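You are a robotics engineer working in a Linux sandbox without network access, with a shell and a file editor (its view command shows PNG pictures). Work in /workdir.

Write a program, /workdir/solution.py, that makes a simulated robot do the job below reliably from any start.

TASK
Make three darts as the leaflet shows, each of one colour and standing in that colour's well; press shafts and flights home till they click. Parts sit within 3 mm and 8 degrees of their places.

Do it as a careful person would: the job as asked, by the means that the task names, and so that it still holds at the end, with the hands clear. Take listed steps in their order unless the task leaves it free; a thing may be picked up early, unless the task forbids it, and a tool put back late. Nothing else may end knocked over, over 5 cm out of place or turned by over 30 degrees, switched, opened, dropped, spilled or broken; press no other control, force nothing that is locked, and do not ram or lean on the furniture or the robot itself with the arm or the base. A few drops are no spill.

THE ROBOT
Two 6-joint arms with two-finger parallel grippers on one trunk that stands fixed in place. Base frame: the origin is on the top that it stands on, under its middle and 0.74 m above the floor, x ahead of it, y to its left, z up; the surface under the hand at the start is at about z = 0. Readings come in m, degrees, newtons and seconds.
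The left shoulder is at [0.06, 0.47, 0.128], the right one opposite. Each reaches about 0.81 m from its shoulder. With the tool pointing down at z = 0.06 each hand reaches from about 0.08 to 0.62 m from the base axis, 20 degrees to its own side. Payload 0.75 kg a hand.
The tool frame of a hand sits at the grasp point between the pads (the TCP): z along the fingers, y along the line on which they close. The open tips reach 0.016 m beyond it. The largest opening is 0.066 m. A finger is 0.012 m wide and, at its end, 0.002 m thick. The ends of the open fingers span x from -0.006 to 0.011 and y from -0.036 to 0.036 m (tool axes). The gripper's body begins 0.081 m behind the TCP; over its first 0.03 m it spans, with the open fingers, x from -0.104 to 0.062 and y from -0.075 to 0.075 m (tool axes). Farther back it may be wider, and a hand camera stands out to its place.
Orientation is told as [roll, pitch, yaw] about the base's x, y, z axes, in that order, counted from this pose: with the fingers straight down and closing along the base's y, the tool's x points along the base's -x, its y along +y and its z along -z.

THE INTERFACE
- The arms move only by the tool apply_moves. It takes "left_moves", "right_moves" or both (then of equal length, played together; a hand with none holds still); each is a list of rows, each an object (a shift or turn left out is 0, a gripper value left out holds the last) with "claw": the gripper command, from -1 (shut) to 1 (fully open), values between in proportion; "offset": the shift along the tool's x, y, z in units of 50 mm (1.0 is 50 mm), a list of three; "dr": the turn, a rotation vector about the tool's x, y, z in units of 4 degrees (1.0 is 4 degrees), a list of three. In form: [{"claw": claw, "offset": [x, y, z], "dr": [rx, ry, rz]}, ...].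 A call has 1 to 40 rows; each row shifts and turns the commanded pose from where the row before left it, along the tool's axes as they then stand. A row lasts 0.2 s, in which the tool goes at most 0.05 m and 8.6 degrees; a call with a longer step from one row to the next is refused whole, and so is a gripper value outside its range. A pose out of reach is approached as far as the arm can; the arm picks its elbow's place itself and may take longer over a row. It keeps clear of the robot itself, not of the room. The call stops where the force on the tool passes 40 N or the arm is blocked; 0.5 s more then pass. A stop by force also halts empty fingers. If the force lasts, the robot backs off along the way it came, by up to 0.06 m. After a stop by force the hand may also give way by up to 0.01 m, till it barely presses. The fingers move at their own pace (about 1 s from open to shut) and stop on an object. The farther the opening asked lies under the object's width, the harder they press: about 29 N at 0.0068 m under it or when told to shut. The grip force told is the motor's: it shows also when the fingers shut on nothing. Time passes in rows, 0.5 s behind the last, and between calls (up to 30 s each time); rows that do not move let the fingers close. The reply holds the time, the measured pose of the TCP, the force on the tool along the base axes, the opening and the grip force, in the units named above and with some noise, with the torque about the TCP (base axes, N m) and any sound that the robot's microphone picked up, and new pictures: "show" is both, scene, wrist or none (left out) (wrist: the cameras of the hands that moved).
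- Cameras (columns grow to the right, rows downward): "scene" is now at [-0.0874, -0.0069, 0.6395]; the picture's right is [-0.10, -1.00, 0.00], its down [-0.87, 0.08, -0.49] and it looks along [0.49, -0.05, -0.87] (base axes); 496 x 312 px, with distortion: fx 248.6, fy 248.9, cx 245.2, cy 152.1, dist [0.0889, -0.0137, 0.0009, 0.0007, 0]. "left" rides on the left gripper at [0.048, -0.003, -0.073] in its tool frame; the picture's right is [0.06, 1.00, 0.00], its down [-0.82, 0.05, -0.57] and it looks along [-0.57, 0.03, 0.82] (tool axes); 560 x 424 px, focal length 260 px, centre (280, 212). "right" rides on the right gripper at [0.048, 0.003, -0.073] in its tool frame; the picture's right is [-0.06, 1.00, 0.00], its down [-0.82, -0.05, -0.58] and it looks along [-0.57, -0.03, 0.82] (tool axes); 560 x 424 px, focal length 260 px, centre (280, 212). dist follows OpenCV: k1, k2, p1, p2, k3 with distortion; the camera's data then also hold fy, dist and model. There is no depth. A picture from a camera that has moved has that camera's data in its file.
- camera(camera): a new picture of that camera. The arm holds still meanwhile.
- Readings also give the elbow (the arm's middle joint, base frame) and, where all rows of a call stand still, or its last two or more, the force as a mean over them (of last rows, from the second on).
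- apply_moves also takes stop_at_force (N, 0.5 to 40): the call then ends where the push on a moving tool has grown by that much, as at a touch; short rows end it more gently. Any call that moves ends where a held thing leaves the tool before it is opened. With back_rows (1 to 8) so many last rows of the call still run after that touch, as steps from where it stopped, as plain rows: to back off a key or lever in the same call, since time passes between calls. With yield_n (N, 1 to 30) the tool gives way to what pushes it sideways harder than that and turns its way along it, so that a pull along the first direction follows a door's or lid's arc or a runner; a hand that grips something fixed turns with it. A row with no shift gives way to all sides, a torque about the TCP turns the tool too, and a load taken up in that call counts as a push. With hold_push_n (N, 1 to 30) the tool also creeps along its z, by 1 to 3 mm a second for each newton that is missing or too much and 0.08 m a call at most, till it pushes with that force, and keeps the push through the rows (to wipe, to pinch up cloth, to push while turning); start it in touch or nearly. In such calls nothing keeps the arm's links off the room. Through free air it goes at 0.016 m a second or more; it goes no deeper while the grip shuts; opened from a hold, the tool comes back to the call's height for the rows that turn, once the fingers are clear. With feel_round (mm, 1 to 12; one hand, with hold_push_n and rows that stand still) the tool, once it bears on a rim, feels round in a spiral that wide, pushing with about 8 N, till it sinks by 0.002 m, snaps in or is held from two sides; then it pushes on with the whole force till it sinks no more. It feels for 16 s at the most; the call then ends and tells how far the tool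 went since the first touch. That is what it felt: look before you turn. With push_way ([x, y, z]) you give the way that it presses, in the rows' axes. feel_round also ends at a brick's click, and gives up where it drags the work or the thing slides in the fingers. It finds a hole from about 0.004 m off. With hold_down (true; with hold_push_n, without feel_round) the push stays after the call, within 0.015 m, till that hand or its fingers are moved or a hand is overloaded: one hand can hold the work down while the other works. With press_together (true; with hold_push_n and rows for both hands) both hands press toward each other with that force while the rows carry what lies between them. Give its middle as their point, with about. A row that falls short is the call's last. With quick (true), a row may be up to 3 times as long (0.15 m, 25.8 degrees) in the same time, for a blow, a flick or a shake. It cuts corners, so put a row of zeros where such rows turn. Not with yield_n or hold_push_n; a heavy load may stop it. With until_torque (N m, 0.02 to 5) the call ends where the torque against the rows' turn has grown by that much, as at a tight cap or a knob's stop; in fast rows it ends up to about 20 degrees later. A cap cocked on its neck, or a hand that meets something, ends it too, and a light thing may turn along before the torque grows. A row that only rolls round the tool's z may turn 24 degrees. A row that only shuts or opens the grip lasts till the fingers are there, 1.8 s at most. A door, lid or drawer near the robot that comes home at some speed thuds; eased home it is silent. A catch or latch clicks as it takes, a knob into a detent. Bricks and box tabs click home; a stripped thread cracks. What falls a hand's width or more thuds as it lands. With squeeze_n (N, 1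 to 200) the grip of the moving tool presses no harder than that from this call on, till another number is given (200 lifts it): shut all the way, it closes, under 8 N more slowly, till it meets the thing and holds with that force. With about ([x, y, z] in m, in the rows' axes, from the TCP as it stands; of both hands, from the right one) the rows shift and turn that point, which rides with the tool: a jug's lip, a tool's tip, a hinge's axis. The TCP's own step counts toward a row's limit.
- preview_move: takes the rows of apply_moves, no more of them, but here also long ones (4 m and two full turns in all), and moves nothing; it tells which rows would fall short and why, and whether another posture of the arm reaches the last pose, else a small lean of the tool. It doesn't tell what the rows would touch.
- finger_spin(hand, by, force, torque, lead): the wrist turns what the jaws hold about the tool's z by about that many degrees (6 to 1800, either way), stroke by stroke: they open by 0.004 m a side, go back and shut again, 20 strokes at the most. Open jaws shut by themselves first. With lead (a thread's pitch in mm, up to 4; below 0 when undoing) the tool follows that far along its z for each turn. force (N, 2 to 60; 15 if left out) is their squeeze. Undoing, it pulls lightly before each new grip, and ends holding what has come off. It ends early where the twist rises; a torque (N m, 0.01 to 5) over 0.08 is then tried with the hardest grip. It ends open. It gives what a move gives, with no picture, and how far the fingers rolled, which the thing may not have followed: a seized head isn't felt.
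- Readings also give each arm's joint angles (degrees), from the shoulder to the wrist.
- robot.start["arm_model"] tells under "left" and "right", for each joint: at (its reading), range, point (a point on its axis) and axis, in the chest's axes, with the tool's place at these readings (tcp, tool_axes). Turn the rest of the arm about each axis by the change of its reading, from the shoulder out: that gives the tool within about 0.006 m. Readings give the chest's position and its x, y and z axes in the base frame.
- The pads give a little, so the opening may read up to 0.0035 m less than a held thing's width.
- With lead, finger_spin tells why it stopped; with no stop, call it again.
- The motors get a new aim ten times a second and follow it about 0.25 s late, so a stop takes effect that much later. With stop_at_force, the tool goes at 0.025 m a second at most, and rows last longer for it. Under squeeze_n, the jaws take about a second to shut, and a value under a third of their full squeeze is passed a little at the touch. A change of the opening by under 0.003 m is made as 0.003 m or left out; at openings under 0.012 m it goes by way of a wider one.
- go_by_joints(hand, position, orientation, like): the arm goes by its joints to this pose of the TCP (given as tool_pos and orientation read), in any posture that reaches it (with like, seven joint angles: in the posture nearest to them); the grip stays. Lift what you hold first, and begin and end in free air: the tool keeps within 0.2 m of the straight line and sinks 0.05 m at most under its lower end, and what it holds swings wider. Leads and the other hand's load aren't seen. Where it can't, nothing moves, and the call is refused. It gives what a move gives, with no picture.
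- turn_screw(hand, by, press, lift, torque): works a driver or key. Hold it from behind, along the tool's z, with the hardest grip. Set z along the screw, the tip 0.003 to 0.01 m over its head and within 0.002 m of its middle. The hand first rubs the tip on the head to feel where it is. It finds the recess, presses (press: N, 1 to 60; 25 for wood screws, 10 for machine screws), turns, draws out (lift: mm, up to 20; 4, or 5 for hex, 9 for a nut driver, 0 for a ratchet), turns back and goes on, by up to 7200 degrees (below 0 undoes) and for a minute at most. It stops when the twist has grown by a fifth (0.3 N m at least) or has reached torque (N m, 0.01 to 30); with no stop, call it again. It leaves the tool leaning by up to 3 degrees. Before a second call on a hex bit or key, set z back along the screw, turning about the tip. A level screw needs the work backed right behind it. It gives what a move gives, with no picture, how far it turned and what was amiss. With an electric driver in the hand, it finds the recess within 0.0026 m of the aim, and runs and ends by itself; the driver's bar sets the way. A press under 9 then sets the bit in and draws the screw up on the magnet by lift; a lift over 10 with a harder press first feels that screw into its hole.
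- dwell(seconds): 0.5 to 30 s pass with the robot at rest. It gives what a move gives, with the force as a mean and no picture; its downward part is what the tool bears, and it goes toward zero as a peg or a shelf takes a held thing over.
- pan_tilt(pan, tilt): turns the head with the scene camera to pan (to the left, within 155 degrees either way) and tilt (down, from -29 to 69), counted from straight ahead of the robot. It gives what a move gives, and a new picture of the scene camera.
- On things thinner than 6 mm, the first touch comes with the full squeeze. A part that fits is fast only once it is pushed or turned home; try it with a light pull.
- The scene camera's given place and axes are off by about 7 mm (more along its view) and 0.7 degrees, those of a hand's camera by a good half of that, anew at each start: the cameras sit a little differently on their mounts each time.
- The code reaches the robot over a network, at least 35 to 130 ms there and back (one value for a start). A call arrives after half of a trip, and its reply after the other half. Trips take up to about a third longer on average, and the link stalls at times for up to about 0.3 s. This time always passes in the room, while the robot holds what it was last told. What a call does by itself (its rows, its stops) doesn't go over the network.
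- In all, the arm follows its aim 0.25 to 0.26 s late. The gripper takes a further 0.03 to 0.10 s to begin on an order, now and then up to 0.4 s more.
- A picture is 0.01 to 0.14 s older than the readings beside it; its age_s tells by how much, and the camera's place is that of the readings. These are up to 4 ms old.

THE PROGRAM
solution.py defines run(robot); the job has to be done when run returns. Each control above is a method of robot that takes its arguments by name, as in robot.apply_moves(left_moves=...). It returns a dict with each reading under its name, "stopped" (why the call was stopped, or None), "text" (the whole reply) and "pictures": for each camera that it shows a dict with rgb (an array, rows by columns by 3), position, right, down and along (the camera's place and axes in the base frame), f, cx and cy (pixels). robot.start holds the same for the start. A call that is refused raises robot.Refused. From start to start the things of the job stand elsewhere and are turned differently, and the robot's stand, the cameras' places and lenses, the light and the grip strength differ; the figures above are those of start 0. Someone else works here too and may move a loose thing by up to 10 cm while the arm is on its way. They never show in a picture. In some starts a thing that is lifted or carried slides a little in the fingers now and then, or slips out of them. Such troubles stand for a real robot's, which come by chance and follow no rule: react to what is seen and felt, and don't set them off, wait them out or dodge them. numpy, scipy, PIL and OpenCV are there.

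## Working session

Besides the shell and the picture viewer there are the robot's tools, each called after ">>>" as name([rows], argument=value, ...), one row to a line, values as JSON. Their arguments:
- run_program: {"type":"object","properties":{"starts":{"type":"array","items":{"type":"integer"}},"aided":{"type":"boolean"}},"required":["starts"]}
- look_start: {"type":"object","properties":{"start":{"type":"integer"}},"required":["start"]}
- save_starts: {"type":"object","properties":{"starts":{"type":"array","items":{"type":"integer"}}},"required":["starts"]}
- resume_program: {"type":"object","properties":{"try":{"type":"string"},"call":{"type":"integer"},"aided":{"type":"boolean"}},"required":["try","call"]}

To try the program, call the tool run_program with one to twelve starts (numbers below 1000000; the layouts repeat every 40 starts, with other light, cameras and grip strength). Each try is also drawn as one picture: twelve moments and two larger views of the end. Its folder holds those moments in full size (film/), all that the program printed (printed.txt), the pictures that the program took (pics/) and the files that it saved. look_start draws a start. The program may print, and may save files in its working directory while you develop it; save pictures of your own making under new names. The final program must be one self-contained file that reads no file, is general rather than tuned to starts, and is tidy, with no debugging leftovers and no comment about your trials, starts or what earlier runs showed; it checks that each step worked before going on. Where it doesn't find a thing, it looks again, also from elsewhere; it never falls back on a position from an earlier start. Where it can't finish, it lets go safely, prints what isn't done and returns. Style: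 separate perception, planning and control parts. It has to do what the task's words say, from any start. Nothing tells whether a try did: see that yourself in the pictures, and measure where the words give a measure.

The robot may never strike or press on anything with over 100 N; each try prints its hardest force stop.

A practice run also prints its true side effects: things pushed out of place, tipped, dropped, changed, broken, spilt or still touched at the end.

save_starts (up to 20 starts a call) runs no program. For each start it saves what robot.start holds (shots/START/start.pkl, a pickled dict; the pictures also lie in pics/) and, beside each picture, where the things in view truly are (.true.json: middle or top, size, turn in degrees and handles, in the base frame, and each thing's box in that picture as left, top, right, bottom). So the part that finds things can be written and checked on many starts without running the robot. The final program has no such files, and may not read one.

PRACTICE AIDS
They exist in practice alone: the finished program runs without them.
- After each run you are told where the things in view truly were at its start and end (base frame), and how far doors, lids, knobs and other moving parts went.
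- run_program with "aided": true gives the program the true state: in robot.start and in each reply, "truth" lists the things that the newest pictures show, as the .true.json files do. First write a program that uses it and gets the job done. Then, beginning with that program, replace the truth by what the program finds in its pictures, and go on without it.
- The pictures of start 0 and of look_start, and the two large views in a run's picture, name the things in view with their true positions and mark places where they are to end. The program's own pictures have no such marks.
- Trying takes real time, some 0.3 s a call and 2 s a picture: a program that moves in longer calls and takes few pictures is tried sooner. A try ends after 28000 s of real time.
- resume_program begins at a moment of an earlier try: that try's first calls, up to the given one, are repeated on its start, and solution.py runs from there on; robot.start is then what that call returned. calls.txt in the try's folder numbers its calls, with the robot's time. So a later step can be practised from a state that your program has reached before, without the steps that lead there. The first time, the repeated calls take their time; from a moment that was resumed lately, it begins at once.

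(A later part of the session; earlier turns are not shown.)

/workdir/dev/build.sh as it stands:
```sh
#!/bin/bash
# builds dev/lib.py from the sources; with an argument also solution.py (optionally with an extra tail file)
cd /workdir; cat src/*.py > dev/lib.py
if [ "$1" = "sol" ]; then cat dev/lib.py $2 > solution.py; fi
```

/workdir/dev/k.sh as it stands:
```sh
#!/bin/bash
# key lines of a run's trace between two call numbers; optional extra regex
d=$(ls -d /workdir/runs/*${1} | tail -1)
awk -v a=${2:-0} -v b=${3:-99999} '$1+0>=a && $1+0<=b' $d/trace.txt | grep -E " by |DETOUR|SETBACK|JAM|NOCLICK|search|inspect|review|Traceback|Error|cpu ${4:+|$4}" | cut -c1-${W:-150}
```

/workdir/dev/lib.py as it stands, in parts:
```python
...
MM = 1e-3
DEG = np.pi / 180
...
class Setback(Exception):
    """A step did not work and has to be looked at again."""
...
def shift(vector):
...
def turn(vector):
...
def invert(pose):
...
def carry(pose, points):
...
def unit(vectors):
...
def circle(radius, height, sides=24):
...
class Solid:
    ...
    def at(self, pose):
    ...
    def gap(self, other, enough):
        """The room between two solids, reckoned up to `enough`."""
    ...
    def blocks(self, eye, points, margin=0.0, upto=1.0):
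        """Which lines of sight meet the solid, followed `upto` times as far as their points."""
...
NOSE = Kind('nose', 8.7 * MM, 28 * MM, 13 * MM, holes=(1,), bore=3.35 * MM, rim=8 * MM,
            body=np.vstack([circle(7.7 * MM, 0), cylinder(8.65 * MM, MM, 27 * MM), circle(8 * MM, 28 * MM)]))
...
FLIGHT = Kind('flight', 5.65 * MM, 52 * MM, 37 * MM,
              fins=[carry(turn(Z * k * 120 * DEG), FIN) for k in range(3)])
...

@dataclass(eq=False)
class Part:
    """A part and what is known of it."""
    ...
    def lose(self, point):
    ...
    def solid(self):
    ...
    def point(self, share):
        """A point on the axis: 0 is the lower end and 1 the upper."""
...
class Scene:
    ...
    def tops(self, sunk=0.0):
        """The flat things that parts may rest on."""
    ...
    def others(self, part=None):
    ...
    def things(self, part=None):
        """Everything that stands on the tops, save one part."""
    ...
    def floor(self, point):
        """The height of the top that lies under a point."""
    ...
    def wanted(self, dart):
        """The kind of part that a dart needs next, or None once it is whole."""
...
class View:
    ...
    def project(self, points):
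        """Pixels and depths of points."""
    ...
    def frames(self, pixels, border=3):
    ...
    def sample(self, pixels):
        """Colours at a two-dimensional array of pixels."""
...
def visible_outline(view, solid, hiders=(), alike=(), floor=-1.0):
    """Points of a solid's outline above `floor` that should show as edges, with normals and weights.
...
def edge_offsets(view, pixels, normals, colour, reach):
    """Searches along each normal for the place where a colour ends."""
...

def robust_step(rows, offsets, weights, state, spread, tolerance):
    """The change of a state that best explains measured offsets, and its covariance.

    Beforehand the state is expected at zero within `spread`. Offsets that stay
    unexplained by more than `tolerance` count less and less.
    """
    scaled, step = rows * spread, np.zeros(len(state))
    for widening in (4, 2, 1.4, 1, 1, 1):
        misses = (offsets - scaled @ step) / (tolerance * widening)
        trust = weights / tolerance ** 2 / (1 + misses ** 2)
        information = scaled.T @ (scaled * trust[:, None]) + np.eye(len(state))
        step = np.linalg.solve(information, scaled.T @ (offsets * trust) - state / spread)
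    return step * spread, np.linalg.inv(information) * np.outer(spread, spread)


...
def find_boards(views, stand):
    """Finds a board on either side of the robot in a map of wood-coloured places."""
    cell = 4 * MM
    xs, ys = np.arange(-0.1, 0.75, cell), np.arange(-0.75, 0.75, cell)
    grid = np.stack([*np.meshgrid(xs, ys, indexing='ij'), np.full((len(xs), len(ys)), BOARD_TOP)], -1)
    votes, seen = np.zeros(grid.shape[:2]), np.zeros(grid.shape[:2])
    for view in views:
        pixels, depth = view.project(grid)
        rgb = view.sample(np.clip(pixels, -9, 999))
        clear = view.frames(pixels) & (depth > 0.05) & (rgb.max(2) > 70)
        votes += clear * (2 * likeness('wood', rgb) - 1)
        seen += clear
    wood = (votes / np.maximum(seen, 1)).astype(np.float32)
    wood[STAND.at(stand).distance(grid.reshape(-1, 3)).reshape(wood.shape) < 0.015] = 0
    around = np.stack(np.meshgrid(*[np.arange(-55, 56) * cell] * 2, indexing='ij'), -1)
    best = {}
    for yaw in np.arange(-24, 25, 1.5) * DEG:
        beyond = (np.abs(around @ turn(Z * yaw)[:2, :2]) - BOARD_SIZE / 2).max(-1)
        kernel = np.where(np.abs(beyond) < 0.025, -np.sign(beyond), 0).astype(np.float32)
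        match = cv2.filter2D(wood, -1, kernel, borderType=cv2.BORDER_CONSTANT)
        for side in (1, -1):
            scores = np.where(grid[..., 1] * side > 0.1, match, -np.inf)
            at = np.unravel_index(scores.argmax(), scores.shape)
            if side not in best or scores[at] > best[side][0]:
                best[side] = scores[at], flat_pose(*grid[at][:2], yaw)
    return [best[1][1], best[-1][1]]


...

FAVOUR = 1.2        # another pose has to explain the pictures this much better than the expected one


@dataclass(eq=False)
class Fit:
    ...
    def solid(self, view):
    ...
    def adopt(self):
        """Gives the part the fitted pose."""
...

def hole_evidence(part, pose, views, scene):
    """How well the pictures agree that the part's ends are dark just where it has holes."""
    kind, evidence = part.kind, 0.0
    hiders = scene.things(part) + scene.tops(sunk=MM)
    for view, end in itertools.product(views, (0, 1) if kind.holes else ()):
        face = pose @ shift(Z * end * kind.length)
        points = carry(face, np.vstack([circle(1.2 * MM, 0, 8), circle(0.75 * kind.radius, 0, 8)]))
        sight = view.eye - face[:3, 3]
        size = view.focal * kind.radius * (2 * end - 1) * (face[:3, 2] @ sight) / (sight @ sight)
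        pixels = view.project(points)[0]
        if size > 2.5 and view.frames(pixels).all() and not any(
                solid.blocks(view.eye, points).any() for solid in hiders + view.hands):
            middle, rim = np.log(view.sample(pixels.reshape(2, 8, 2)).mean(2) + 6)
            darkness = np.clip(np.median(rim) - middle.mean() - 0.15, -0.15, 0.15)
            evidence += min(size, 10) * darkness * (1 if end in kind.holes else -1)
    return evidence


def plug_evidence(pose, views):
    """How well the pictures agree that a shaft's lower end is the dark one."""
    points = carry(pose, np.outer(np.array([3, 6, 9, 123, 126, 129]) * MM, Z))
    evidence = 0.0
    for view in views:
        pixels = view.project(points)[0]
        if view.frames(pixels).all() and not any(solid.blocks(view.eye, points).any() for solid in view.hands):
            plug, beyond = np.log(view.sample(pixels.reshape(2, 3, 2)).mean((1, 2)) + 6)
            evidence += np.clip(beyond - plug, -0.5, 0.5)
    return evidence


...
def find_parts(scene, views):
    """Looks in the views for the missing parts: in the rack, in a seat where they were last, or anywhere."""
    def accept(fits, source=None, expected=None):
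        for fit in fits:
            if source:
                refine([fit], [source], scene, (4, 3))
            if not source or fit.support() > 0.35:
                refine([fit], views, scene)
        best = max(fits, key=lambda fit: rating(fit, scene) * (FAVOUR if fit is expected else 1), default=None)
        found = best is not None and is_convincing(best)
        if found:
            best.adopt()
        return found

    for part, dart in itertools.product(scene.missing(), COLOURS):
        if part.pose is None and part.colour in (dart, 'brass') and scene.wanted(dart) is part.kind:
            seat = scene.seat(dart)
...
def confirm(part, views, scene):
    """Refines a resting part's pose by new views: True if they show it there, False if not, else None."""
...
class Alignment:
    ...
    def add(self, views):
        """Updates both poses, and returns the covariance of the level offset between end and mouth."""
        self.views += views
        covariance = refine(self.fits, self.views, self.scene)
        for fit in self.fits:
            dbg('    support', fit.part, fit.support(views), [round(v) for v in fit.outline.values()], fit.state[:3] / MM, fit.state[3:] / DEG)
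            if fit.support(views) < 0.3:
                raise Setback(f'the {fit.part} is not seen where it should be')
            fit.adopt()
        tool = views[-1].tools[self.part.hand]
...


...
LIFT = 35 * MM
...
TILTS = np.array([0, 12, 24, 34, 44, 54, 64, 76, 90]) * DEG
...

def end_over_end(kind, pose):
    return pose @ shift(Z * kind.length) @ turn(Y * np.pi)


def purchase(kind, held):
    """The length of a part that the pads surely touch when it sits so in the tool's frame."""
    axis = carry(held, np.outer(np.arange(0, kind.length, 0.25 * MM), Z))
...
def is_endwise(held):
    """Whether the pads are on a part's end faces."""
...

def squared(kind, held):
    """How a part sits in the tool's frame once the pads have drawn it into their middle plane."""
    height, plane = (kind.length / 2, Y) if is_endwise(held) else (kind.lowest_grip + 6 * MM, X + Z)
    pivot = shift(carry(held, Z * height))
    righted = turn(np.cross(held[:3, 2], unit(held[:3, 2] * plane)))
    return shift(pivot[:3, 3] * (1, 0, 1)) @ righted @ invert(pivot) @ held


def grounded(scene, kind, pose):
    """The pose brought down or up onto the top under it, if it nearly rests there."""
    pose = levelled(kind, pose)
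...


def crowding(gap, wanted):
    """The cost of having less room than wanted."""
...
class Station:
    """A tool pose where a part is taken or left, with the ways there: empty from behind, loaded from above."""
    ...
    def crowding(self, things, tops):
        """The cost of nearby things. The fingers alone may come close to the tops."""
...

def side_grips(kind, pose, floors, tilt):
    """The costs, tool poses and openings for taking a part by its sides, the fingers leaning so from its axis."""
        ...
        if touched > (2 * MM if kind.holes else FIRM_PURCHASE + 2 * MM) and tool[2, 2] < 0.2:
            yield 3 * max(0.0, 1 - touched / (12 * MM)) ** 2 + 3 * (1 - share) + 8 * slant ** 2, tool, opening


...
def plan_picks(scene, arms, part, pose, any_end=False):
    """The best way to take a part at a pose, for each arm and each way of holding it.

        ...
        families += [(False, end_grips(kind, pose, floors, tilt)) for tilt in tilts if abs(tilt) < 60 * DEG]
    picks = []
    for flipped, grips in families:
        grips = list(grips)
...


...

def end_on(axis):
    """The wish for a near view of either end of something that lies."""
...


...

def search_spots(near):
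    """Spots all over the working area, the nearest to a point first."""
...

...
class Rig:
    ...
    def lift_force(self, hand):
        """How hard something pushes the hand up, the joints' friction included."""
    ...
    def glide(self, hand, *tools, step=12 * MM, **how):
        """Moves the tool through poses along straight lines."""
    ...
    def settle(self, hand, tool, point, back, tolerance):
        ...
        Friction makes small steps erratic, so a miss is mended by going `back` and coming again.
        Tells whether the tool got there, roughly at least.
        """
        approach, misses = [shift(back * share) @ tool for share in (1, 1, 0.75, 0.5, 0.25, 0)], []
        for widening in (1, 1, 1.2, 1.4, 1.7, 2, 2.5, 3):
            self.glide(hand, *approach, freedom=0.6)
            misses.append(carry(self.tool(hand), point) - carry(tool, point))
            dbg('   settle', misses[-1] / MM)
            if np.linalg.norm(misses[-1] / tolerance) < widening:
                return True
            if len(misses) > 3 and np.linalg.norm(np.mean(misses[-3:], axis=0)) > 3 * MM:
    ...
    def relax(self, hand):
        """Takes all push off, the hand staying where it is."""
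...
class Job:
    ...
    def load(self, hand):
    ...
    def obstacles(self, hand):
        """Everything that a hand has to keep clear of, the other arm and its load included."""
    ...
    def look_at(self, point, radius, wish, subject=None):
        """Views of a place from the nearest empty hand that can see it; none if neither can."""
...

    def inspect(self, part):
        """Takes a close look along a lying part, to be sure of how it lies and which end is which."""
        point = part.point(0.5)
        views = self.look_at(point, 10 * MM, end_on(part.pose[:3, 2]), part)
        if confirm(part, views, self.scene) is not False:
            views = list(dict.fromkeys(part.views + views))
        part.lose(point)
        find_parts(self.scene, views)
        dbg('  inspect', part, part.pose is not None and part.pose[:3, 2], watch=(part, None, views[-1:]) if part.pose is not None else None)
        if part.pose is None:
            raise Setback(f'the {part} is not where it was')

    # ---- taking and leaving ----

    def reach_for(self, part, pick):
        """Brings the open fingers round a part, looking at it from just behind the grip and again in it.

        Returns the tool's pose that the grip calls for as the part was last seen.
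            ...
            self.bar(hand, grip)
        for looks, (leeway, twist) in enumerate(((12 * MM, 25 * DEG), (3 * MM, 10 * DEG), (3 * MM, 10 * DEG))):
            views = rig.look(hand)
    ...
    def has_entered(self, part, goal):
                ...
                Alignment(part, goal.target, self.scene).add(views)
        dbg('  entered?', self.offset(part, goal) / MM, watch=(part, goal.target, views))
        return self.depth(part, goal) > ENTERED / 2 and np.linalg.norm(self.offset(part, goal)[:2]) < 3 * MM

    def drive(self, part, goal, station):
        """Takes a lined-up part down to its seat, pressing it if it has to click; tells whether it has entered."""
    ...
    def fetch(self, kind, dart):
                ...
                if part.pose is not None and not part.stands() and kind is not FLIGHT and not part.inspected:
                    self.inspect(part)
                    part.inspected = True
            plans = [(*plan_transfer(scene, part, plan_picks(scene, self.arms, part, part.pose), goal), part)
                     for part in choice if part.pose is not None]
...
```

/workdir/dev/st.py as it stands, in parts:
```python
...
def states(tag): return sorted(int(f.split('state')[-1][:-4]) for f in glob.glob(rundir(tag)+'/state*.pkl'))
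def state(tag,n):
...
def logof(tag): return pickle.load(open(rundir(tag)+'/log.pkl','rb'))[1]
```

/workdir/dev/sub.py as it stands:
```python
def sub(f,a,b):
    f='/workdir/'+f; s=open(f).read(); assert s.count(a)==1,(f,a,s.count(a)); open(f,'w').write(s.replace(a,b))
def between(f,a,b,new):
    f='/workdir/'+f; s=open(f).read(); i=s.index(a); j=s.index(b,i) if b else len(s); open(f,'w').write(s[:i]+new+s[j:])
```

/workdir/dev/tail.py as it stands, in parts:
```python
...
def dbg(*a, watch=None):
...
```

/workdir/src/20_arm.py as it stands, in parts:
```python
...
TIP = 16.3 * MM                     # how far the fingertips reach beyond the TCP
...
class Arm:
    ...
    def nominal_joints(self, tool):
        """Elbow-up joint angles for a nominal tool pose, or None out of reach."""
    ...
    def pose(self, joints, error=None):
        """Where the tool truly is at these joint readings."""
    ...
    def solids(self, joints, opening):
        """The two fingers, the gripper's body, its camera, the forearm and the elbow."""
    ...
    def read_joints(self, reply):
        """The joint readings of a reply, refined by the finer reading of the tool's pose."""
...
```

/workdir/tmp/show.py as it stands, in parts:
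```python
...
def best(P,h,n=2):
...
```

View /workdir/tmp/a.png

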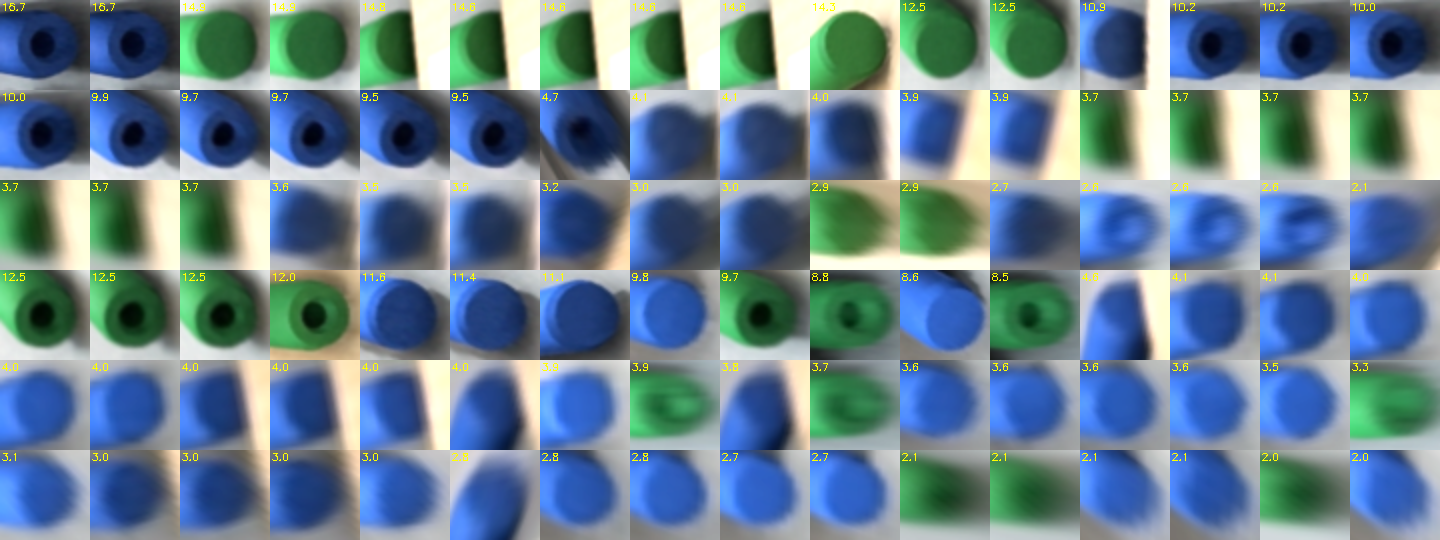

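```bash
cd /workdir/dev && cat > ../tmp/m.py <<'EOF'
from st import *
for tag,name in (('031_start12','green flight'),('031_start11','blue shaft')):
    S=states(tag)
    job=state(tag,S[-1] if '12' in tag else 520)[0]; sc=job.scene
    p=[q for q in sc.parts if str(q)==name][0]
    print(tag,p,p.point(0)/MM,p.point(1)/MM,[str(q) for q in sc.others() if np.linalg.norm(q.point(.5)-p.point(.5))<0.1], sc.boards[1][:3,3]/MM)
    picks=plan_picks(sc,job.arms,p,p.pose,any_end=True); print([(k.station.arm.hand,round(k.cost,1)) for k in picks])
    kind=p.kind; pose=grounded(sc,kind,p.pose); things,tops=sc.things(p),sc.tops()
    floors={sc.floor(carry(pose, Z * 0.75 * kind.length) + a) for a in circle(18 * MM, 0, 12)}
    for tilt in np.r_[TILTS,-TILTS[1:]]:
        G=list(side_grips(kind,pose,floors,tilt))
        for arm in job.arms.values():
            St=[Station(arm,t,LIFT,0.01,o) for c,t,o in G]; ok=[s for s in St if s.strain<np.inf]
            if G: 
                J=[arm.nominal_joints(t) for c,t,o in G]; J=[j for j in J if j is not None]
                if ok or (arm.hand=='right' and J and '12' in tag): print(round(tilt/DEG),arm.hand,len(G),len(ok),min([s.crowding(things,tops) for s in ok],default=None), min(J,key=lambda j:j[2])/DEG)
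EOF
./py ../tmp/m.py; cd ..; W=140 dev/k.sh 031_start11 340 560 | head -24
```

```text
031_start12 green flight [ 218.3 -436.3   14.3] [ 166.9 -430.2   19.2] ['green flight'] [ 318.  -297.8    0. ]
[]
0 right 44 0 None [144.9  44.3 163.5 -32.9  60.6  44.7]
12 right 44 0 None [ 134.9   50.6  158.1  -32.7   68.9 -123.1]
24 right 22 0 None [119.4  17.3 165.4 -37.4  65.1 -44.5]
34 right 22 0 None [107.8   7.8 164.2 -37.5  66.8 -55.5]
44 right 22 0 None [ 96.3   1.2 162.1 -36.2  67.4 -67. ]
54 right 22 0 None [ 85.1  -2.7 159.2 -33.5  67.8 -78.6]
64 right 22 0 None [ 74.5  -4.  155.7 -29.7  68.5 -89.6]
76 right 22 2 inf [  62.8   -2.7  151.6  -24.5   69.5 -101.1]
90 right 22 4 inf [  50.7    1.5  146.4  -18.4   72.2 -112.6]
-12 right 44 0 None [136.4  53.7 157.3 -33.3  68.6  46.4]
-24 right 22 0 None [117.7  15.8 165.3 -38.7  66.4 134.5]
-34 right 22 0 None [106.1   6.7 163.9 -38.8  67.7 123.3]
-44 right 22 0 None [ 94.6   0.5 161.7 -37.4  68.  111.8]
-54 right 22 0 None [ 83.5  -3.  158.7 -34.5  68.1 100.3]
-64 right 22 0 None [ 73.1  -4.  155.2 -30.6  68.5  89.5]
-76 right 22 2 inf [ 61.5  -2.4 151.  -25.4  69.4  78.1]
-90 right 22 4 inf [ 49.6   2.  145.8 -19.2  72.   66.8]
031_start11 blue shaft [194.2  81.8   1.9] [90.2 21.9  2.1] ['blue shaft'] [ 332.1 -284.9    0. ]
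[]
 350 462.2   JAM blue shaft
 352 464.1 SETBACK blue shaft the blue shaft does not go in
 365 478.4   search blue shaft [138.1  50.2  25. ] 1 [66.6 49.9  3.1] None
 368 481.6   inspect blue shaft [ 1. -0.  0.] | err [14.4 -0.3  0.2] t90
 368 481.6 blue shaft by left cost 6.0 tilt 64.00
 386 514.1 SETBACK blue shaft the blue shaft has slid to the edge of the pads
 399 533.8   search blue shaft [91.4 23.3 25. ] 1 False None
 402 537.8   search blue shaft [91.4 23.3 25. ] 2 [139.2  50.3   1.5] None
 521 690.9   inspect blue shaft [-0.9 -0.5  0. ] | err [ 0.5  1.2 -1. ] t90
 521 690.9 SETBACK blue shaft no hand can take the blue shaft to its place
 523 693.3 SETBACK blue shaft no hand can take the blue shaft to its place
```

```bash
cd /workdir; for s in 10 3 9; do W=150 dev/k.sh 031_start$s | grep -B2 SETBACK; echo; done; n=$(grep -n "passed its limit" runs/031_start10/trace.txt | cut -d: -f1); sed -n "$((n-12)),$((n+6))p" runs/031_start10/trace.txt | cut -c1-170
```

```text
 408 587.8   search blue flight [ 129.3 -150.6   25. ] 1 [ 136.6 -177.8   10.3] None
 408 587.8 blue flight by right cost 3.2 tilt 44.00
 417 600.3 SETBACK blue flight a move was stopped: stopped in row 6 (right hand): the force on the tool passed its limit at 41 N (the readings are fro
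 420 603.4 blue flight by right cost 3.2 tilt 44.00
 462 665.4 red flight by left cost 3.0 tilt 34.00
 472 677.7 SETBACK red flight the red flight is not where it was

  81 107.1 green nose by left cost 5.2 tilt 64.00
 110 151.5 blue nose by left cost 0.0 tilt 12.00
 114 156.9 SETBACK blue nose the blue nose is not where it was
--
 500 669.4 blue flight by right cost 2.2 tilt 34.00
 541 729.1   JAM blue flight
 555 758.0 SETBACK blue flight the blue flight is not seen where it should be
 577 788.9 SETBACK blue flight the blue flight is not seen where it should be

 385 547.2   search green flight [ 321.7 -323.9   33.5] 1 [ 311.8 -349.    17.5] None
 385 547.2 green flight by right cost 2.6 tilt 44.00
 393 559.6 SETBACK green flight the green flight is not where it was

 396 574.6   reach True moved 0.4 turned 1.9 [ 0.   0.3 -1.5] | err [-2.4  1.8  3.3] t84
 397 575.9   grip 10.40 33.30 purchase 14.56
 399 577.0   travel right 1 [ 63.6  -4.4 129.2  16.4  53.4 -59.2] 22.00
 402 582.1    settle [ 0.3  0.5 -0.5]
 406 585.3   travel right 1 [ 63.6 -17.3 114.5  12.5  75.  -58.8] 22.00
 408 587.8   search blue flight [ 129.3 -150.6   25. ] 1 [ 136.6 -177.8   10.3] None
 408 587.8 blue flight by right cost 3.2 tilt 44.00
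 409 587.8   travel right 1 [  38.7   -6.7  144.    54.1   51.3 -134.9] 22.00
 412 591.3   reach True moved 2.2 turned 3.6 [ 0.7  4.7 47.4]
 414 594.3    settle [ 0.9 -1.3  1.5]
 415 596.1    settle [ 0.9 -2.5  1.3]
 416 598.1    settle [-0.3 -1.7  1.3]
 417 600.3 SETBACK blue flight a move was stopped: stopped in row 6 (right hand): the force on the tool passed its limit at 41 N (the readings are from after the stop); t
 420 603.4 saved 420
 420 603.4 blue flight by right cost 3.2 tilt 44.00
 421 603.4   travel right 1 [  36.1   -4.8  144.6   57.6   53.3 -140.2] 22.00
 424 605.6   reach True moved 0.4 turned 0.4 [ 0.5  0.8 45.6]
 426 608.8    settle [1.3 0.5 0.4]
 427 610.6    settle [1.7 1.1 0.7]
```

```bash
cd /workdir/dev && cat > ../tmp/m.py <<'EOF'
from st import *
tag='031_start10'; L=logof(tag); job=state(tag,408)[0]; arm=job.arms['right']; O=job.obstacles('right')
names=['rack','pins','leaf','walls','mast','footL','footR']+[str(o) for o in job.scene.others()]+['stand','table','b1','b2']+['arm%d'%i for i in range(6)]
for n in range(410,432):
    name,k,r=L[n]
    if name!='apply_moves': continue
    j=arm.read_joints(r); S=arm.solids(j,r['right_opening'])
    G=np.array([[s.gap(o,0.04) for o in O] for s in S]); idx=np.argsort(G.ravel())[:3]
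    print(n+1, j/DEG, r['right_contact_force'], r['right_ft_torque'], ['%.0f s%d %s'%(G.ravel()[i]/MM,i//len(O),names[i%len(O)]) for i in idx], [(t['centre'],t['tilt']) for t in r.get('truth',[]) if t['name']=='blue dart flight'])
print(job.scene.boards[1][:3,3])
EOF
./py ../tmp/m.py; cd ..;  awk '$1+0>=462 && $1+0<=476' runs/031_start10/trace.txt | cut -c1-150 | grep -v travel; awk '$1+0>=385 && $1+0<=397' runs/031_start9/trace.txt | cut -c1-150| grep -v travel;  awk '$1+0>=110 && $1+0<=120' runs/031_start3/trace.txt | cut -c1-150| grep -v travel
```

```text
412 [  38.4   -6.1  143.4   54.5   51.5 -135.3] [1.5, 0.6, 3.8] [-0.04, 0.1, 0.16] ['24 s1 blue flight', '24 s1 b2', '24 s0 b2'] [([0.143, -0.175, 0.007], 87)]
413 [  41.6    0.3  146.2   66.    46.4 -147.2] [0.9, 0.3, 3.0] [0.03, 0.05, 0.15] ['5 s0 b2', '6 s3 blue flight', '9 s1 table'] [([0.143, -0.175, 0.007], 87)]
414 [  43.1    2.4  146.6   69.9   44.8 -150.1] [1.7, -8.8, 17.1] [-0.36, 0.12, 0.25] ['-1 s3 blue flight', '0 s0 b2', '1 s1 table'] [([0.143, -0.175, 0.007], 87)]
415 [  42.8    2.4  146.6   69.6   45.1 -149.6] [1.9, -15.6, 20.1] [-0.41, 0.33, 0.43] ['-0 s3 blue flight', '-0 s0 b2', '0 s1 table'] [([0.143, -0.175, 0.007], 87)]
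416 [  43.1    2.5  146.6   69.9   45.  -150. ] [-1.0, -18.8, 25.9] [-0.62, 0.23, 0.27] ['-1 s3 blue flight', '0 s1 table', '1 s0 b2'] [([0.143, -0.175, 0.007], 87)]
417 [  43.1    2.3  146.6   69.6   44.9 -149.4] [-0.5, -2.0, 3.5] [-0.17, -0.01, -0.09] ['-1 s3 blue flight', '0 s1 table', '0 s0 b2'] [([0.143, -0.175, 0.007], 87)]
418 [  43.1    2.3  146.6   69.6   44.9 -149.3] [0.7, -1.1, 2.5] [-0.07, 0.08, -0.05] ['-1 s3 blue flight', '1 s1 table', '1 s0 b2'] [([0.143, -0.175, 0.007], 87)]
419 [  43.6    2.4  146.5   70.6   44.5 -149.9] [0.1, -9.6, 9.7] [-0.16, 0.17, 0.18] ['-1 s3 blue flight', '0 s0 b2', '1 s1 table'] [([0.143, -0.175, 0.007], 87)]
420 [  37.7   -4.6  145.6   60.6   51.4 -142.9] [-0.1, 0.6, -4.9] [0.0, -0.09, -0.14] ['19 s3 blue flight', '21 s0 b2', '23 s1 blue flight'] [([0.143, -0.175, 0.007], 87)]
422 [  36.1   -4.8  144.8   58.1   53.2 -140.7] [0.3, 0.6, -5.6] [0.02, -0.08, -0.16] ['20 s1 blue flight', '23 s0 b2', '23 s1 b2'] [([0.143, -0.175, 0.007], 87)]
424 [  36.    -4.9  144.7   57.9   53.4 -140.6] [-1.3, 1.6, -6.0] [0.01, -0.15, -0.1] ['20 s1 blue flight', '24 s1 b2', '24 s0 b2'] [([0.143, -0.175, 0.007], 87)]
425 [  41.4    0.7  145.8   65.8   47.2 -145.8] [0.0, -0.2, 2.7] [0.06, 0.11, 0.05] ['5 s0 b2', '6 s3 blue flight', '10 s1 table'] [([0.143, -0.175, 0.007], 87)]
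426 [  43.3    3.   145.5   68.6   45.8 -148. ] [-1.1, -2.4, 1.7] [0.0, 0.11, 0.19] ['0 s3 blue flight', '1 s0 b2', '2 s1 table'] [([0.143, -0.175, 0.007], 87)]
427 [  43.2    3.   145.5   68.9   45.8 -148.5] [0.0, -1.3, 2.0] [0.03, 0.06, 0.15] ['0 s3 blue flight', '1 s0 b2', '2 s1 table'] [([0.143, -0.175, 0.007], 87)]
428 [  43.5    2.8  145.5   68.8   45.4 -148.2] [0.6, -0.8, 2.0] [0.02, 0.12, 0.17] ['0 s3 blue flight', '1 s0 b2', '2 s1 table'] [([0.143, -0.175, 0.007], 87)]
429 [  43.6    2.9  145.5   68.7   45.6 -148. ] [-0.1, -0.7, 3.8] [0.01, 0.1, 0.18] ['-0 s3 blue flight', '1 s0 b2', '2 s1 table'] [([0.143, -0.175, 0.007], 87)]
430 [  43.6    2.9  145.5   68.6   45.6 -147.9] [0.7, -2.1, 2.5] [-0.01, 0.1, 0.16] ['-0 s3 blue flight', '1 s0 b2', '2 s1 table'] [([0.143, -0.175, 0.007], 87)]
431 [  43.6    3.1  145.6   69.    45.6 -148.5] [0.8, -0.2, 3.3] [-0.05, -0.08, 0.07] ['-1 s3 blue flight', '2 s1 table', '4 s0 b2'] [([0.144, -0.173, 0.008], 88)]
432 [  43.8   -4.4  144.3   61.5   49.7 -137.1] [-0.4, 0.7, -5.8] [0.02, -0.14, -0.15] ['23 s3 blue flight', '28 s1 b2', '29 s0 b2'] [([0.14, -0.176, 0.041], 88)]
[ 0.3 -0.3  0. ]
 462 665.4 saved 462
 462 665.4 red flight by left cost 3.0 tilt 34.00
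 466 668.5   reach True moved 0.3 turned 1.8 [ 1.1  1.5 43. ]
 468 671.5    settle [ 2.  -0.3 -0.2]
 469 673.3    settle [-1.3  0.4  0.3]
 470 675.1    settle [ 1.3 -1.3  0.5]
 471 676.9    settle [-1.2 -0.3 -0. ]
 472 677.7   reach False moved 0.0 turned 0.0 [ 0.7  0.7 -0.6] | err [-3.5  1.8  3.4] t84
 472 677.7 SETBACK red flight the red flight is not where it was
 385 547.2   search green flight [ 321.7 -323.9   33.5] 1 [ 311.8 -349.    17.5] None
 385 547.2 green flight by right cost 2.6 tilt 44.00
 389 554.2   reach True moved 0.2 turned 2.1 [-1.8  4.  40.9]
 391 557.1    settle [ 1.1  0.2 -0.6]
 392 558.9    settle [0.2 0.3 0.2]
 393 559.6   reach True moved 3.6 turned 1.4 [-1.4 -0.1  3. ] | err [ 0.9 -3.6 -0.8] t87
 393 559.6 SETBACK green flight the green flight is not where it was
 110 151.5   placed green nose green  | err [ 0.7 -1.5  0.1] t0 | err [-1.4 -1.7 -0.3] t0 REL [2.1 0.2 0.3]
 110 151.5 saved 110
 110 151.5 blue nose by left cost 0.0 tilt 12.00
 114 156.9   reach False moved 0.1 turned 0.0 [-0.3  1.1 46.6]
 114 156.9 SETBACK blue nose the blue nose is not where it was
 119 160.9   search blue nose [208.7 326.9  33.5] 1 [230.3 267.3  22.2] None
 119 160.9 saved 119
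 119 160.9 blue nose by left cost 0.0 tilt 0.00
```

```bash
cd /workdir; awk '$1+0>=512 && $1+0<=620' runs/031_start3/trace.txt | grep -v -E "settle|saved|held first|purchase" | cut -c1-150 | head -64; dev/py dev/tile.py 031_start3 6 $(awk '$1+0>=512 && $1+0<=600 && /line up|entered/{print $1}' runs/031_start3/trace.txt)
```

```text
 512 687.3   travel right 2 [  67.9    7.7   85.9  -12.6   53.6 -154.2] 22.00
 514 691.6   travel left 1 [-50.6  -4.2 118.2 -58.3  45.6  25.7] 22.00
 516 695.5     held best 0.79 0.44 10
 516 695.5     support blue flight 0.79 [18, 61] [-0.1  0.4  0. ] [-1.   0.3  0.5]
 516 695.5     support blue shaft 0.96 [60] [-0.1 -0.1 -0.3] [ 0.1 -0.1  0. ]
 516 695.5   line up [-0.9  3.6 32.8] lean 0.6 sd [0.2 3.8] | err [-3.9 -4.7  0.6] t0 | err [ 0.3 -2.2 -1.2] t0 REL [-4.2 -2.5  1.7]
 523 707.7     support blue flight 0.70 [21, 61, 17, 56] [-0.3  0.6 -0.4] [-1.2  0.4  0.5]
 523 707.7     support blue shaft 0.95 [60, 63] [ 0.2  0.1 -0.3] [-0.1 -0.3 -0. ]
 523 707.7   line up [-0.5 -1.1  4.2] lean 0.1 sd [0.1 3.4] | err [-4.1 -4.9 -0. ] t1 | err [ 0.5 -1.8 -1.2] t0 REL [-4.6 -3.   1.2]
 524 707.7   travel left 2 [-40.5  34.9  56.7 -33.   94.  103.5] 22.00
 526 713.1     support blue flight 0.33 [20, 62, 16, 56, 16, 69] [-0.2  0.8 -0.9] [-1.1  0.3  0.6]
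 526 713.1     support blue shaft 0.94 [60, 62, 73] [-1.7  3.6  0.1] [ 0.2 -0.1 -0. ]
 526 713.1   line up [ 0.9 -4.7  1.5] lean 0.3 sd [0.1 0.2] | err [-3.3 -4.6 -0.3] t1 | err [-1.3  1.3 -0.8] t0 REL [-2.  -5.8  0.5]
 531 720.9     support blue flight 0.47 [19, 63, 15, 58, 15, 62, 20, 66] [-0.2  0.8 -1.1] [-1.2  0.5  2. ]
 531 720.9     support blue shaft 0.88 [58, 62, 74, 76] [-1.7  4.  -0.1] [ 0.3 -0.1 -0. ]
 531 720.9   line up [-0.4 -0.2  4.3] lean 0.2 sd [0.1 0.1] | err [-3.6 -3.9 -0.7] t0 | err [-1.3  1.7 -1. ] t0 REL [-2.3 -5.6  0.3]
 531 720.9    in [-0.4 -0.2  4.3] [0.4, 1.6, 1.3] 33.00 None
 532 722.5    in [0.1 1.5 0.7] [0.5, 2.5, 7.7] 33.10 None
 532 722.5    in [0.1 1.5 0.7] [0.5, 2.5, 7.7] 33.10 None
 533 723.2    in [0.2 1.5 0.7] [0.9, 2.1, 5.5] 32.60 None
 534 723.9    in [0.6 0.5 0.3] [0.6, 0.0, 4.7] 32.10 None
 535 724.7    in [ 0.4 -0.4  0.5] [-0.7, -1.6, 6.7] 32.90 None
 536 725.4    in [-0.  -1.9  0.2] [-1.5, -4.9, 4.2] 33.10 None
 537 726.1    in [-0.  -1.5  0.2] [-1.6, -5.0, 4.5] 33.60 None
 538 726.9    in [ 0.2 -1.2  0.3] [-2.0, -5.4, 6.4] 32.90 None
 538 726.9    in [ 0.2 -1.2  0.3] [-2.0, -5.4, 6.4] 32.90 None
 539 727.6    in [-0.9  1.7  0.3] [-1.0, -1.9, 12.2] 32.80 None
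 541 729.1     held best 0.60 0.48 10
 541 729.1     support blue flight 0.63 [28, 56] [ 0.1 -0.  -0. ] [-0.5 -2.5 -0.4]
 541 729.1     support blue shaft 0.95 [70] [ 1.4 -2.   0. ] [-0.9 -0.4  0. ]
 541 729.1   entered? [-3.5  0.4  0.3] | err [-4.2 -4.7 -0.8] t0 | err [-0.3 -1.4 -1. ] t1 REL [-3.9 -3.3  0.2]
 541 729.1    in [-3.5  0.4  0.3] [-0.2, -0.5, -0.3] 33.20 None
 541 729.1   JAM blue flight
 544 731.5   travel right 2 [ 60.3   5.6  89.5  12.7  47.4 162.7] 22.00
 547 742.0   travel left 3 [-61.8  -2.8 116.9 -47.8  37.   -3.3] 22.00
 549 747.9     held best 0.80 0.51 10
 549 747.9     support blue flight 0.77 [23, 65] [-0.2  0.1 -0.2] [ 0.1  0.  -0.2]
 549 747.9     support blue shaft 0.97 [72] [-0.2 -0.6  0.2] [ 1.5  1.2 -0. ]
 549 747.9   line up [ 0.7  4.2 30.8] lean 2.8 sd [0.2 4. ] | err [-2.2 -6.5 -0. ] t3 | err [ 0.8 -2.6 -0.8] t0 REL [-3.1 -3.9  0.8]
 552 753.2     support blue flight 0.67 [22, 65, 19, 61] [-0.4  0.2 -0.6] [ 0.  -0.1 -0.9]
 552 753.2     support blue shaft 0.96 [72, 72] [-0.1 -0.5  0. ] [ 1.6  1.3 -0. ]
 552 753.2   line up [-0.4 -0.7  4. ] lean 0.2 sd [0.1 3.5] | err [-1.4 -6.3  0. ] t1 | err [ 1.  -2.5 -1. ] t0 REL [-2.4 -3.8  1. ]
 553 753.2   travel left 2 [-34.4  34.9  64.9 -56.1 101.7  59.6] 22.00
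 555 758.0     support blue flight 0.26 [20, 65, 17, 61, 18, 62] [-0.4  0.3 -0.8] [-0.4  0.3 -0.9]
 555 758.0 SETBACK blue flight the blue flight is not seen where it should be
 559 760.6   travel right 1 [ 60.3   6.4  87.8  11.   50.3 165.9] 22.00
 561 761.4   travel left 2 [-61.8  -2.  116.1 -47.8  37.   -3.4] 22.00
 563 766.1     held best 0.79 0.47 10
 563 766.1     support blue flight 0.79 [17, 66] [0. 0. 0.] [ 0.   0.1 -0.2]
 563 766.1     support blue shaft 0.97 [74] [ 0.1 -0.1 -0. ] [ 0.1  0.2 -0. ]
 563 766.1   line up [ 0.7  0.2 30.9] lean 0.4 sd [0.2 3.9] | err [-1.9 -5.7  0.8] t1 | err [ 1.3 -2.8 -1. ] t0 REL [-3.2 -2.9  1.8]
 568 774.8     support blue flight 0.72 [17, 66, 17, 61] [-0.1  0.  -0.1] [-0.2  0.2 -0.8]
 568 774.8     support blue shaft 0.97 [74, 72] [ 0.2 -0.  -0.1] [ 0.   0.1 -0. ]
 568 774.8   line up [-0.1 -0.2  3.6] lean 0.3 sd [0.1 3.5] | err [-1.6 -6.1 -0.5] t1 | err [ 1.3 -2.6 -1.1] t0 REL [-2.9 -3.5  0.6]
 569 774.8   travel left 2 [-34.3  35.   64.8 -56.1 101.7  59.7] 22.00
 571 779.4     support blue flight 0.35 [17, 67, 17, 60, 17, 63] [-0.   0.2 -0.3] [-0.6  0.3 -0.6]
 571 779.4     support blue shaft 0.92 [74, 73, 79] [-1.1  1.2  0.9] [-0.9 -1.  -0. ]
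 571 779.4   line up [ 3.  -3.7  1.3] lean 0.7 sd [0.1 0.2] | err [-1.9 -6.6  0.3] t1 | err [-1.1 -0.4 -0.1] t0 REL [-0.8 -6.1  0.3]
 577 788.9     support blue flight 0.30 [17, 68, 17, 60, 17, 64, 18, 66] [-0.   0.1 -0.3] [-0.6  0.4 -0.4]
 577 788.9 SETBACK blue flight the blue flight is not seen where it should be
 581 791.6   travel right 2 [ 75.4  22.6  86.2   1.6  70.5 -44. ] 22.00
 588 805.0   travel right 1 [ 69.    9.5  84.2  11.9  77.5 -51.8] 22.00
 590 807.2   search blue flight [158.9  -8.6  25. ] 1 False None
 591 807.2   travel right 1 [ 71.5  -7.6 137.5  55.4  44.3  -3.3] 22.00
```

View /workdir/tmp/a.png

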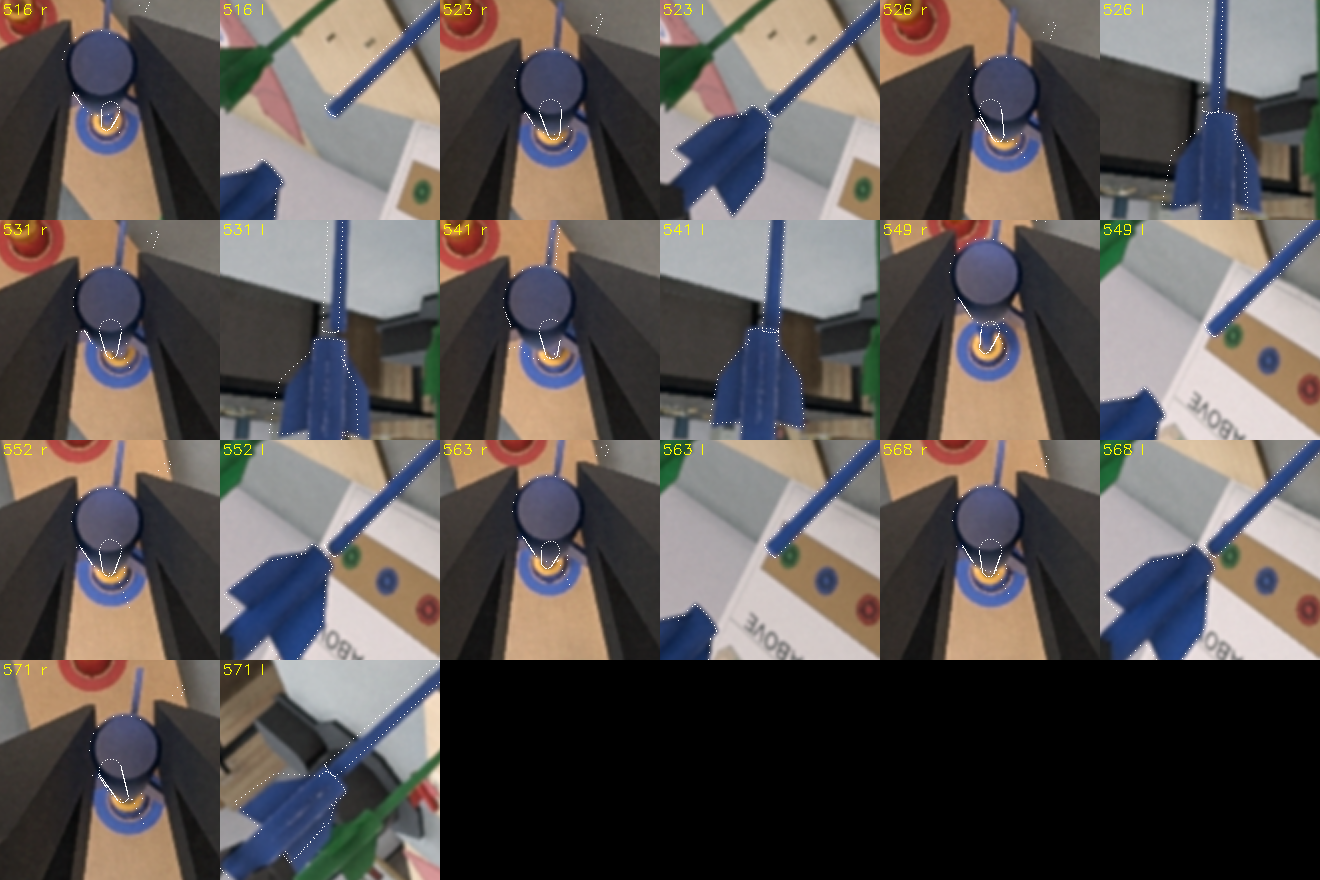

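```bash
cd /workdir && cat > tmp/e.py <<'EOF'
from sub import *
A,T,V,P,R,G,I,J=['src/%s.py'%n for n in '20_arm 30_things 40_pictures 50_parts 60_routes 65_grips 70_rig 80_job'.split()]
sub(G, '''def end_over_end(kind, pose):
    return pose @ shift(Z * kind.length) @ turn(Y * np.pi)


''', '')
sub(T, '''@dataclass(eq=False)
class Part:''', '''def end_over_end(kind, pose):
    return pose @ shift(Z * kind.length) @ turn(Y * np.pi)


@dataclass(eq=False)
class Part:''')
between(P, "def hole_evidence(", "def plug_evidence", '''def hole_evidence(part, pose, views, scene):
    """How well the pictures agree that the part's ends are dark just where it has holes.

    Only near views count: from afar a shaded face looks like a hole.
    """
    kind, evidence = part.kind, 0.0
    hiders = scene.things(part) + scene.tops(sunk=MM)
    for view, end in itertools.product(views, (0, 1) if kind.holes else ()):
        face = pose @ shift(Z * end * kind.length)
        sight = view.eye - face[:3, 3]
        size = view.focal * kind.radius * (2 * end - 1) * (face[:3, 2] @ sight) / (sight @ sight)
        if size < 4:
            continue
        points = carry(face, np.vstack([circle(1.2 * MM, 0, 12), circle(0.68 * kind.radius, 0, 12)]))
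        pixels = view.project(points)[0]
        hidden = np.any([solid.blocks(view.eye, points, MM) for solid in hiders + view.hands], axis=0)
        shown = (view.frames(pixels) & ~hidden).reshape(2, 12)
        if (shown.sum(1) > 3).all():
            middle, rim = np.log(view.sample(pixels.reshape(2, 12, 2)).mean(2) + 6)
            darkness = np.quantile(rim[shown[1]], 0.3) - middle[shown[0]].mean()
            evidence += min(size - 3, 8) * np.clip(darkness - 0.15, -0.15, 0.15) * (1 if end in kind.holes else -1)
    return evidence


''')
sub(P, """        if found:
            best.adopt()
        return found
""", """        if found:
            best.adopt()
            if best.part.kind is NOSE and hole_evidence(best.part, best.pose(), views, scene) < -PLAIN_EVIDENCE:
                best.part.pose = end_over_end(NOSE, best.pose())
        return found
""")
sub(P, """than the expected one
""", """than the expected one
PLAIN_EVIDENCE = 0.5        # of a hole: what one good near view gives at least
""")
sub(P, """        self.views += views
""", """        for view in views:
            if view.hand != self.part.hand:
                register(view, self.part.kind.painted.at(view.tools[self.part.hand] @ self.part.held), self.part.colour)
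        self.views += views
""")
sub(V, "def robust_step(", '''def register(view, solid, colour):
    """Shifts a view by whole pixels until it shows a solid about where that is believed to be."""
    points, normals, weights = visible_outline(view, solid)
    pixels = view.project(points)[0]

    def match(slide):
        offsets, found = edge_offsets(view, pixels + slide, normals, colour, 2)
        return (weights @ (found & (np.abs(offsets) < 2)) + 10) * (1 - 0.025 * np.linalg.norm(slide))

    if len(points):
        view.middle = view.middle + max(itertools.product(range(-10, 11, 2), repeat=2), key=match)


def robust_step(''')
between(G, "def squared(", "def grounded(", '''def squared(kind, held):
    """How a part sits in the tool's frame once the pads have drawn it into their middle plane."""
    height = kind.length / 2 if is_endwise(held) else carry(invert(held), Z * (TIP - 6 * MM))[2]
    pivot = shift(carry(held, Z * height))
    righted = turn(np.cross(held[:3, 2], unit(held[:3, 2] * (Y if is_endwise(held) else X + Z))))
    return shift(pivot[:3, 3] * (1, 0, 1)) @ righted @ invert(pivot) @ held


''')
sub(G, "def side_grips(kind, pose, floors, tilt):", "def side_grips(kind, pose, floors, tilt, extra=0.0):")
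sub(G, "            yield 3 * max(0.0, 1 - touched / (12 * MM)) ** 2 + 3 * (1 - share) + 8 * slant ** 2, tool, opening",
 "            yield (extra + 3 * max(0.0, 1 - touched / (12 * MM)) ** 2 + 3 * (1 - share) + 8 * slant ** 2,\n                   tool, opening)")
sub(G, """    picks = []
    for flipped, grips in families:""", """    if not kind.holes and any_end:
        families += [(False, side_grips(kind, pose @ shift(Z * along), floors, side * tilt * DEG, extra=2))
                     for along in np.array((3,) if kind is FLIGHT else (0, -40, -80)) * MM
                     for tilt in (90, 105, 120) for side in (1, -1)]
    picks = []
    for flipped, grips in families:""")
between(G, "def end_on(", "def search_spots(", '''def sameness(eye, spot, views):
    """The cost of looking at a spot from the side that earlier views show."""
    return sum(4 * max(0.0, unit(eye) @ unit(view.eye - spot)) ** 4 for view in views)


def end_on(axis, spot, views):
    """The wish for a near, fresh view of either end of something."""
    return lambda eye: (8 * (1 - abs(unit(eye) @ axis)) + 2 * (np.linalg.norm(eye) / 0.17) ** 2
                        + 0.6 * sameness(eye, spot, views))


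def fresh_side(spot, views, dip, distance):
    """The wish for a fresh view of a spot."""
    return lambda eye: (8 * (unit(eye)[2] - np.sin(dip)) ** 2 + 8 * (np.linalg.norm(eye) / distance - 1) ** 2
                        + sameness(eye, spot, views))


''')
sub(I, """        for widening in (1, 1, 1.2, 1.4, 1.7, 2, 2.5, 3):
            self.glide(hand, *approach, freedom=0.6)
""", """        firm = max(self.lift_force(hand), 0) + 11
        for widening in (1, 1, 1.2, 1.4, 1.7, 2, 2.5, 3):
            self.glide(hand, *approach, freedom=0.6)
""")
sub(I, """            if np.linalg.norm(misses[-1] / tolerance) < widening:
""", """            if self.lift_force(hand) > firm:
                dbg('   TOUCH', self.lift_force(hand), firm)
                self.relax(hand)
                break
            if np.linalg.norm(misses[-1] / tolerance) < widening:
""")
sub(I, "Tells whether the tool got there, roughly at least.", "A firm touch ends that. Tells whether the tool got there, roughly at least.")
between(J, "    def inspect(self, part):", "    # ---- taking and leaving", '''    def inspect(self, part):
        """Takes close looks along a part, to be sure of how it rests and which end is which."""
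        scene, looks = self.scene, []
        for _ in range(3):
            point = part.point(0.5)
            looks += self.look_at(point, 10 * MM, end_on(part.pose[:3, 2], point, looks), part)
            views = looks if confirm(part, looks, scene) is False else list(dict.fromkeys(part.views + looks))
            part.lose(point)
            find_parts(scene, views)
            dbg('  inspect', part, part.pose is not None and (part.pose[:3, 2], hole_evidence(part, part.pose, looks, scene)), watch=(part, None, looks[-1:]) if part.pose is not None else None)
            if part.pose is None:
                raise Setback(f'the {part} is not where it was')
            if part.kind is not NOSE or hole_evidence(part, part.pose, looks, scene) > PLAIN_EVIDENCE:
                break
        part.inspected = True

''')
sub(J, """                    self.inspect(part)
                    part.inspected = True
""", """                    self.inspect(part)
""")
sub(J, "(3 * MM, 10 * DEG), (3 * MM, 10 * DEG))):", "(6 * MM, 10 * DEG), (3 * MM, 10 * DEG))):")
sub(J, """watch=(part, goal.target, views))
        if scene.wanted(dart) is part.kind:""", """watch=(part, goal.target, views))
            if part.dart and part.kind is NOSE and hole_evidence(part, part.pose, views, scene) < PLAIN_EVIDENCE:
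                self.inspect(part)
        if scene.wanted(dart) is part.kind:""")
EOF
dev/py tmp/e.py && dev/build.sh && cd dev && cat > ../tmp/m.py <<'EOF'
from st import *
D=pickle.load(open('/workdir/tmp/faces.pkl','rb'))
R=[]
for o in D:
    if o['size']<4: continue
    pts=np.vstack([circle(1.2*MM,0,12),circle(0.68*NOSE.radius,0,12)])[:,:2]/MM*2+22
    val=cv2.remap(o['img'],pts.reshape(2,12,2).astype(np.float32),None,cv2.INTER_LINEAR); m,r=np.log(val.mean(2)+6)
    sh=~o['hid'][pts[:,1].round().astype(int),pts[:,0].round().astype(int)].reshape(2,12)
    if (sh.sum(1)>3).all(): R.append((o['tilt'],o['size'],np.quantile(r[sh[1]],0.3)-m[sh[0]].mean(),o['facing'],o))
for name,sel in (('lying',lambda t:t==90),('up',lambda t:t<5),('down',lambda t:t>170)):
    for lo,hi in ((4,5),(5,6.5),(6.5,9),(9,99)):
        d=np.sort([r[2] for r in R if sel(r[0]) and lo<=r[1]<hi])
        if len(d): print(name,lo,len(d),np.round(d if len(d)<24 else np.quantile(d,[0,.02,.05,.1,.25,.5,.75,1]),2).tolist())
T=[]
for r in sorted([r for r in R if r[0]<5 and r[1]>5],key=lambda r:r[2])[:32]:
    o=r[4]; t=cv2.resize(np.clip(o['img'][...,::-1]*1.0,0,255).astype(np.uint8),(90,90)); cv2.putText(t,'%.1f %.2f'%(o['size'],r[2]),(1,10),0,0.35,(0,255,255),1); T.append(t)
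cv2.imwrite('/workdir/tmp/a.png',np.vstack([np.hstack(T[i:i+16]) for i in range(0,len(T),16)]))
EOF
./py ../tmp/m.py
```

```text
lying 4 6 [-0.07, -0.05, -0.03, 0.07, 0.08, 0.69]
lying 6.5 3 [-0.06, 0.45, 0.53]
lying 9 22 [-0.1, -0.08, -0.07, -0.04, -0.04, -0.04, -0.04, 0.04, 0.36, 0.41, 0.41, 1.03, 1.08, 1.11, 1.2, 1.25, 1.25, 1.28, 1.4, 1.42, 1.42, 1.48]
up 4 47 [0.08, 0.27, 0.58, 0.61, 0.81, 0.91, 1.22, 1.72]
up 5 62 [0.33, 0.48, 0.58, 0.73, 0.89, 1.17, 1.29, 1.68]
up 6.5 35 [0.33, 0.45, 0.78, 0.95, 1.16, 1.56, 1.83, 2.08]
up 9 195 [-0.27, 0.75, 0.94, 1.07, 1.36, 1.71, 1.86, 2.52]
down 5 1 [-0.02]
```

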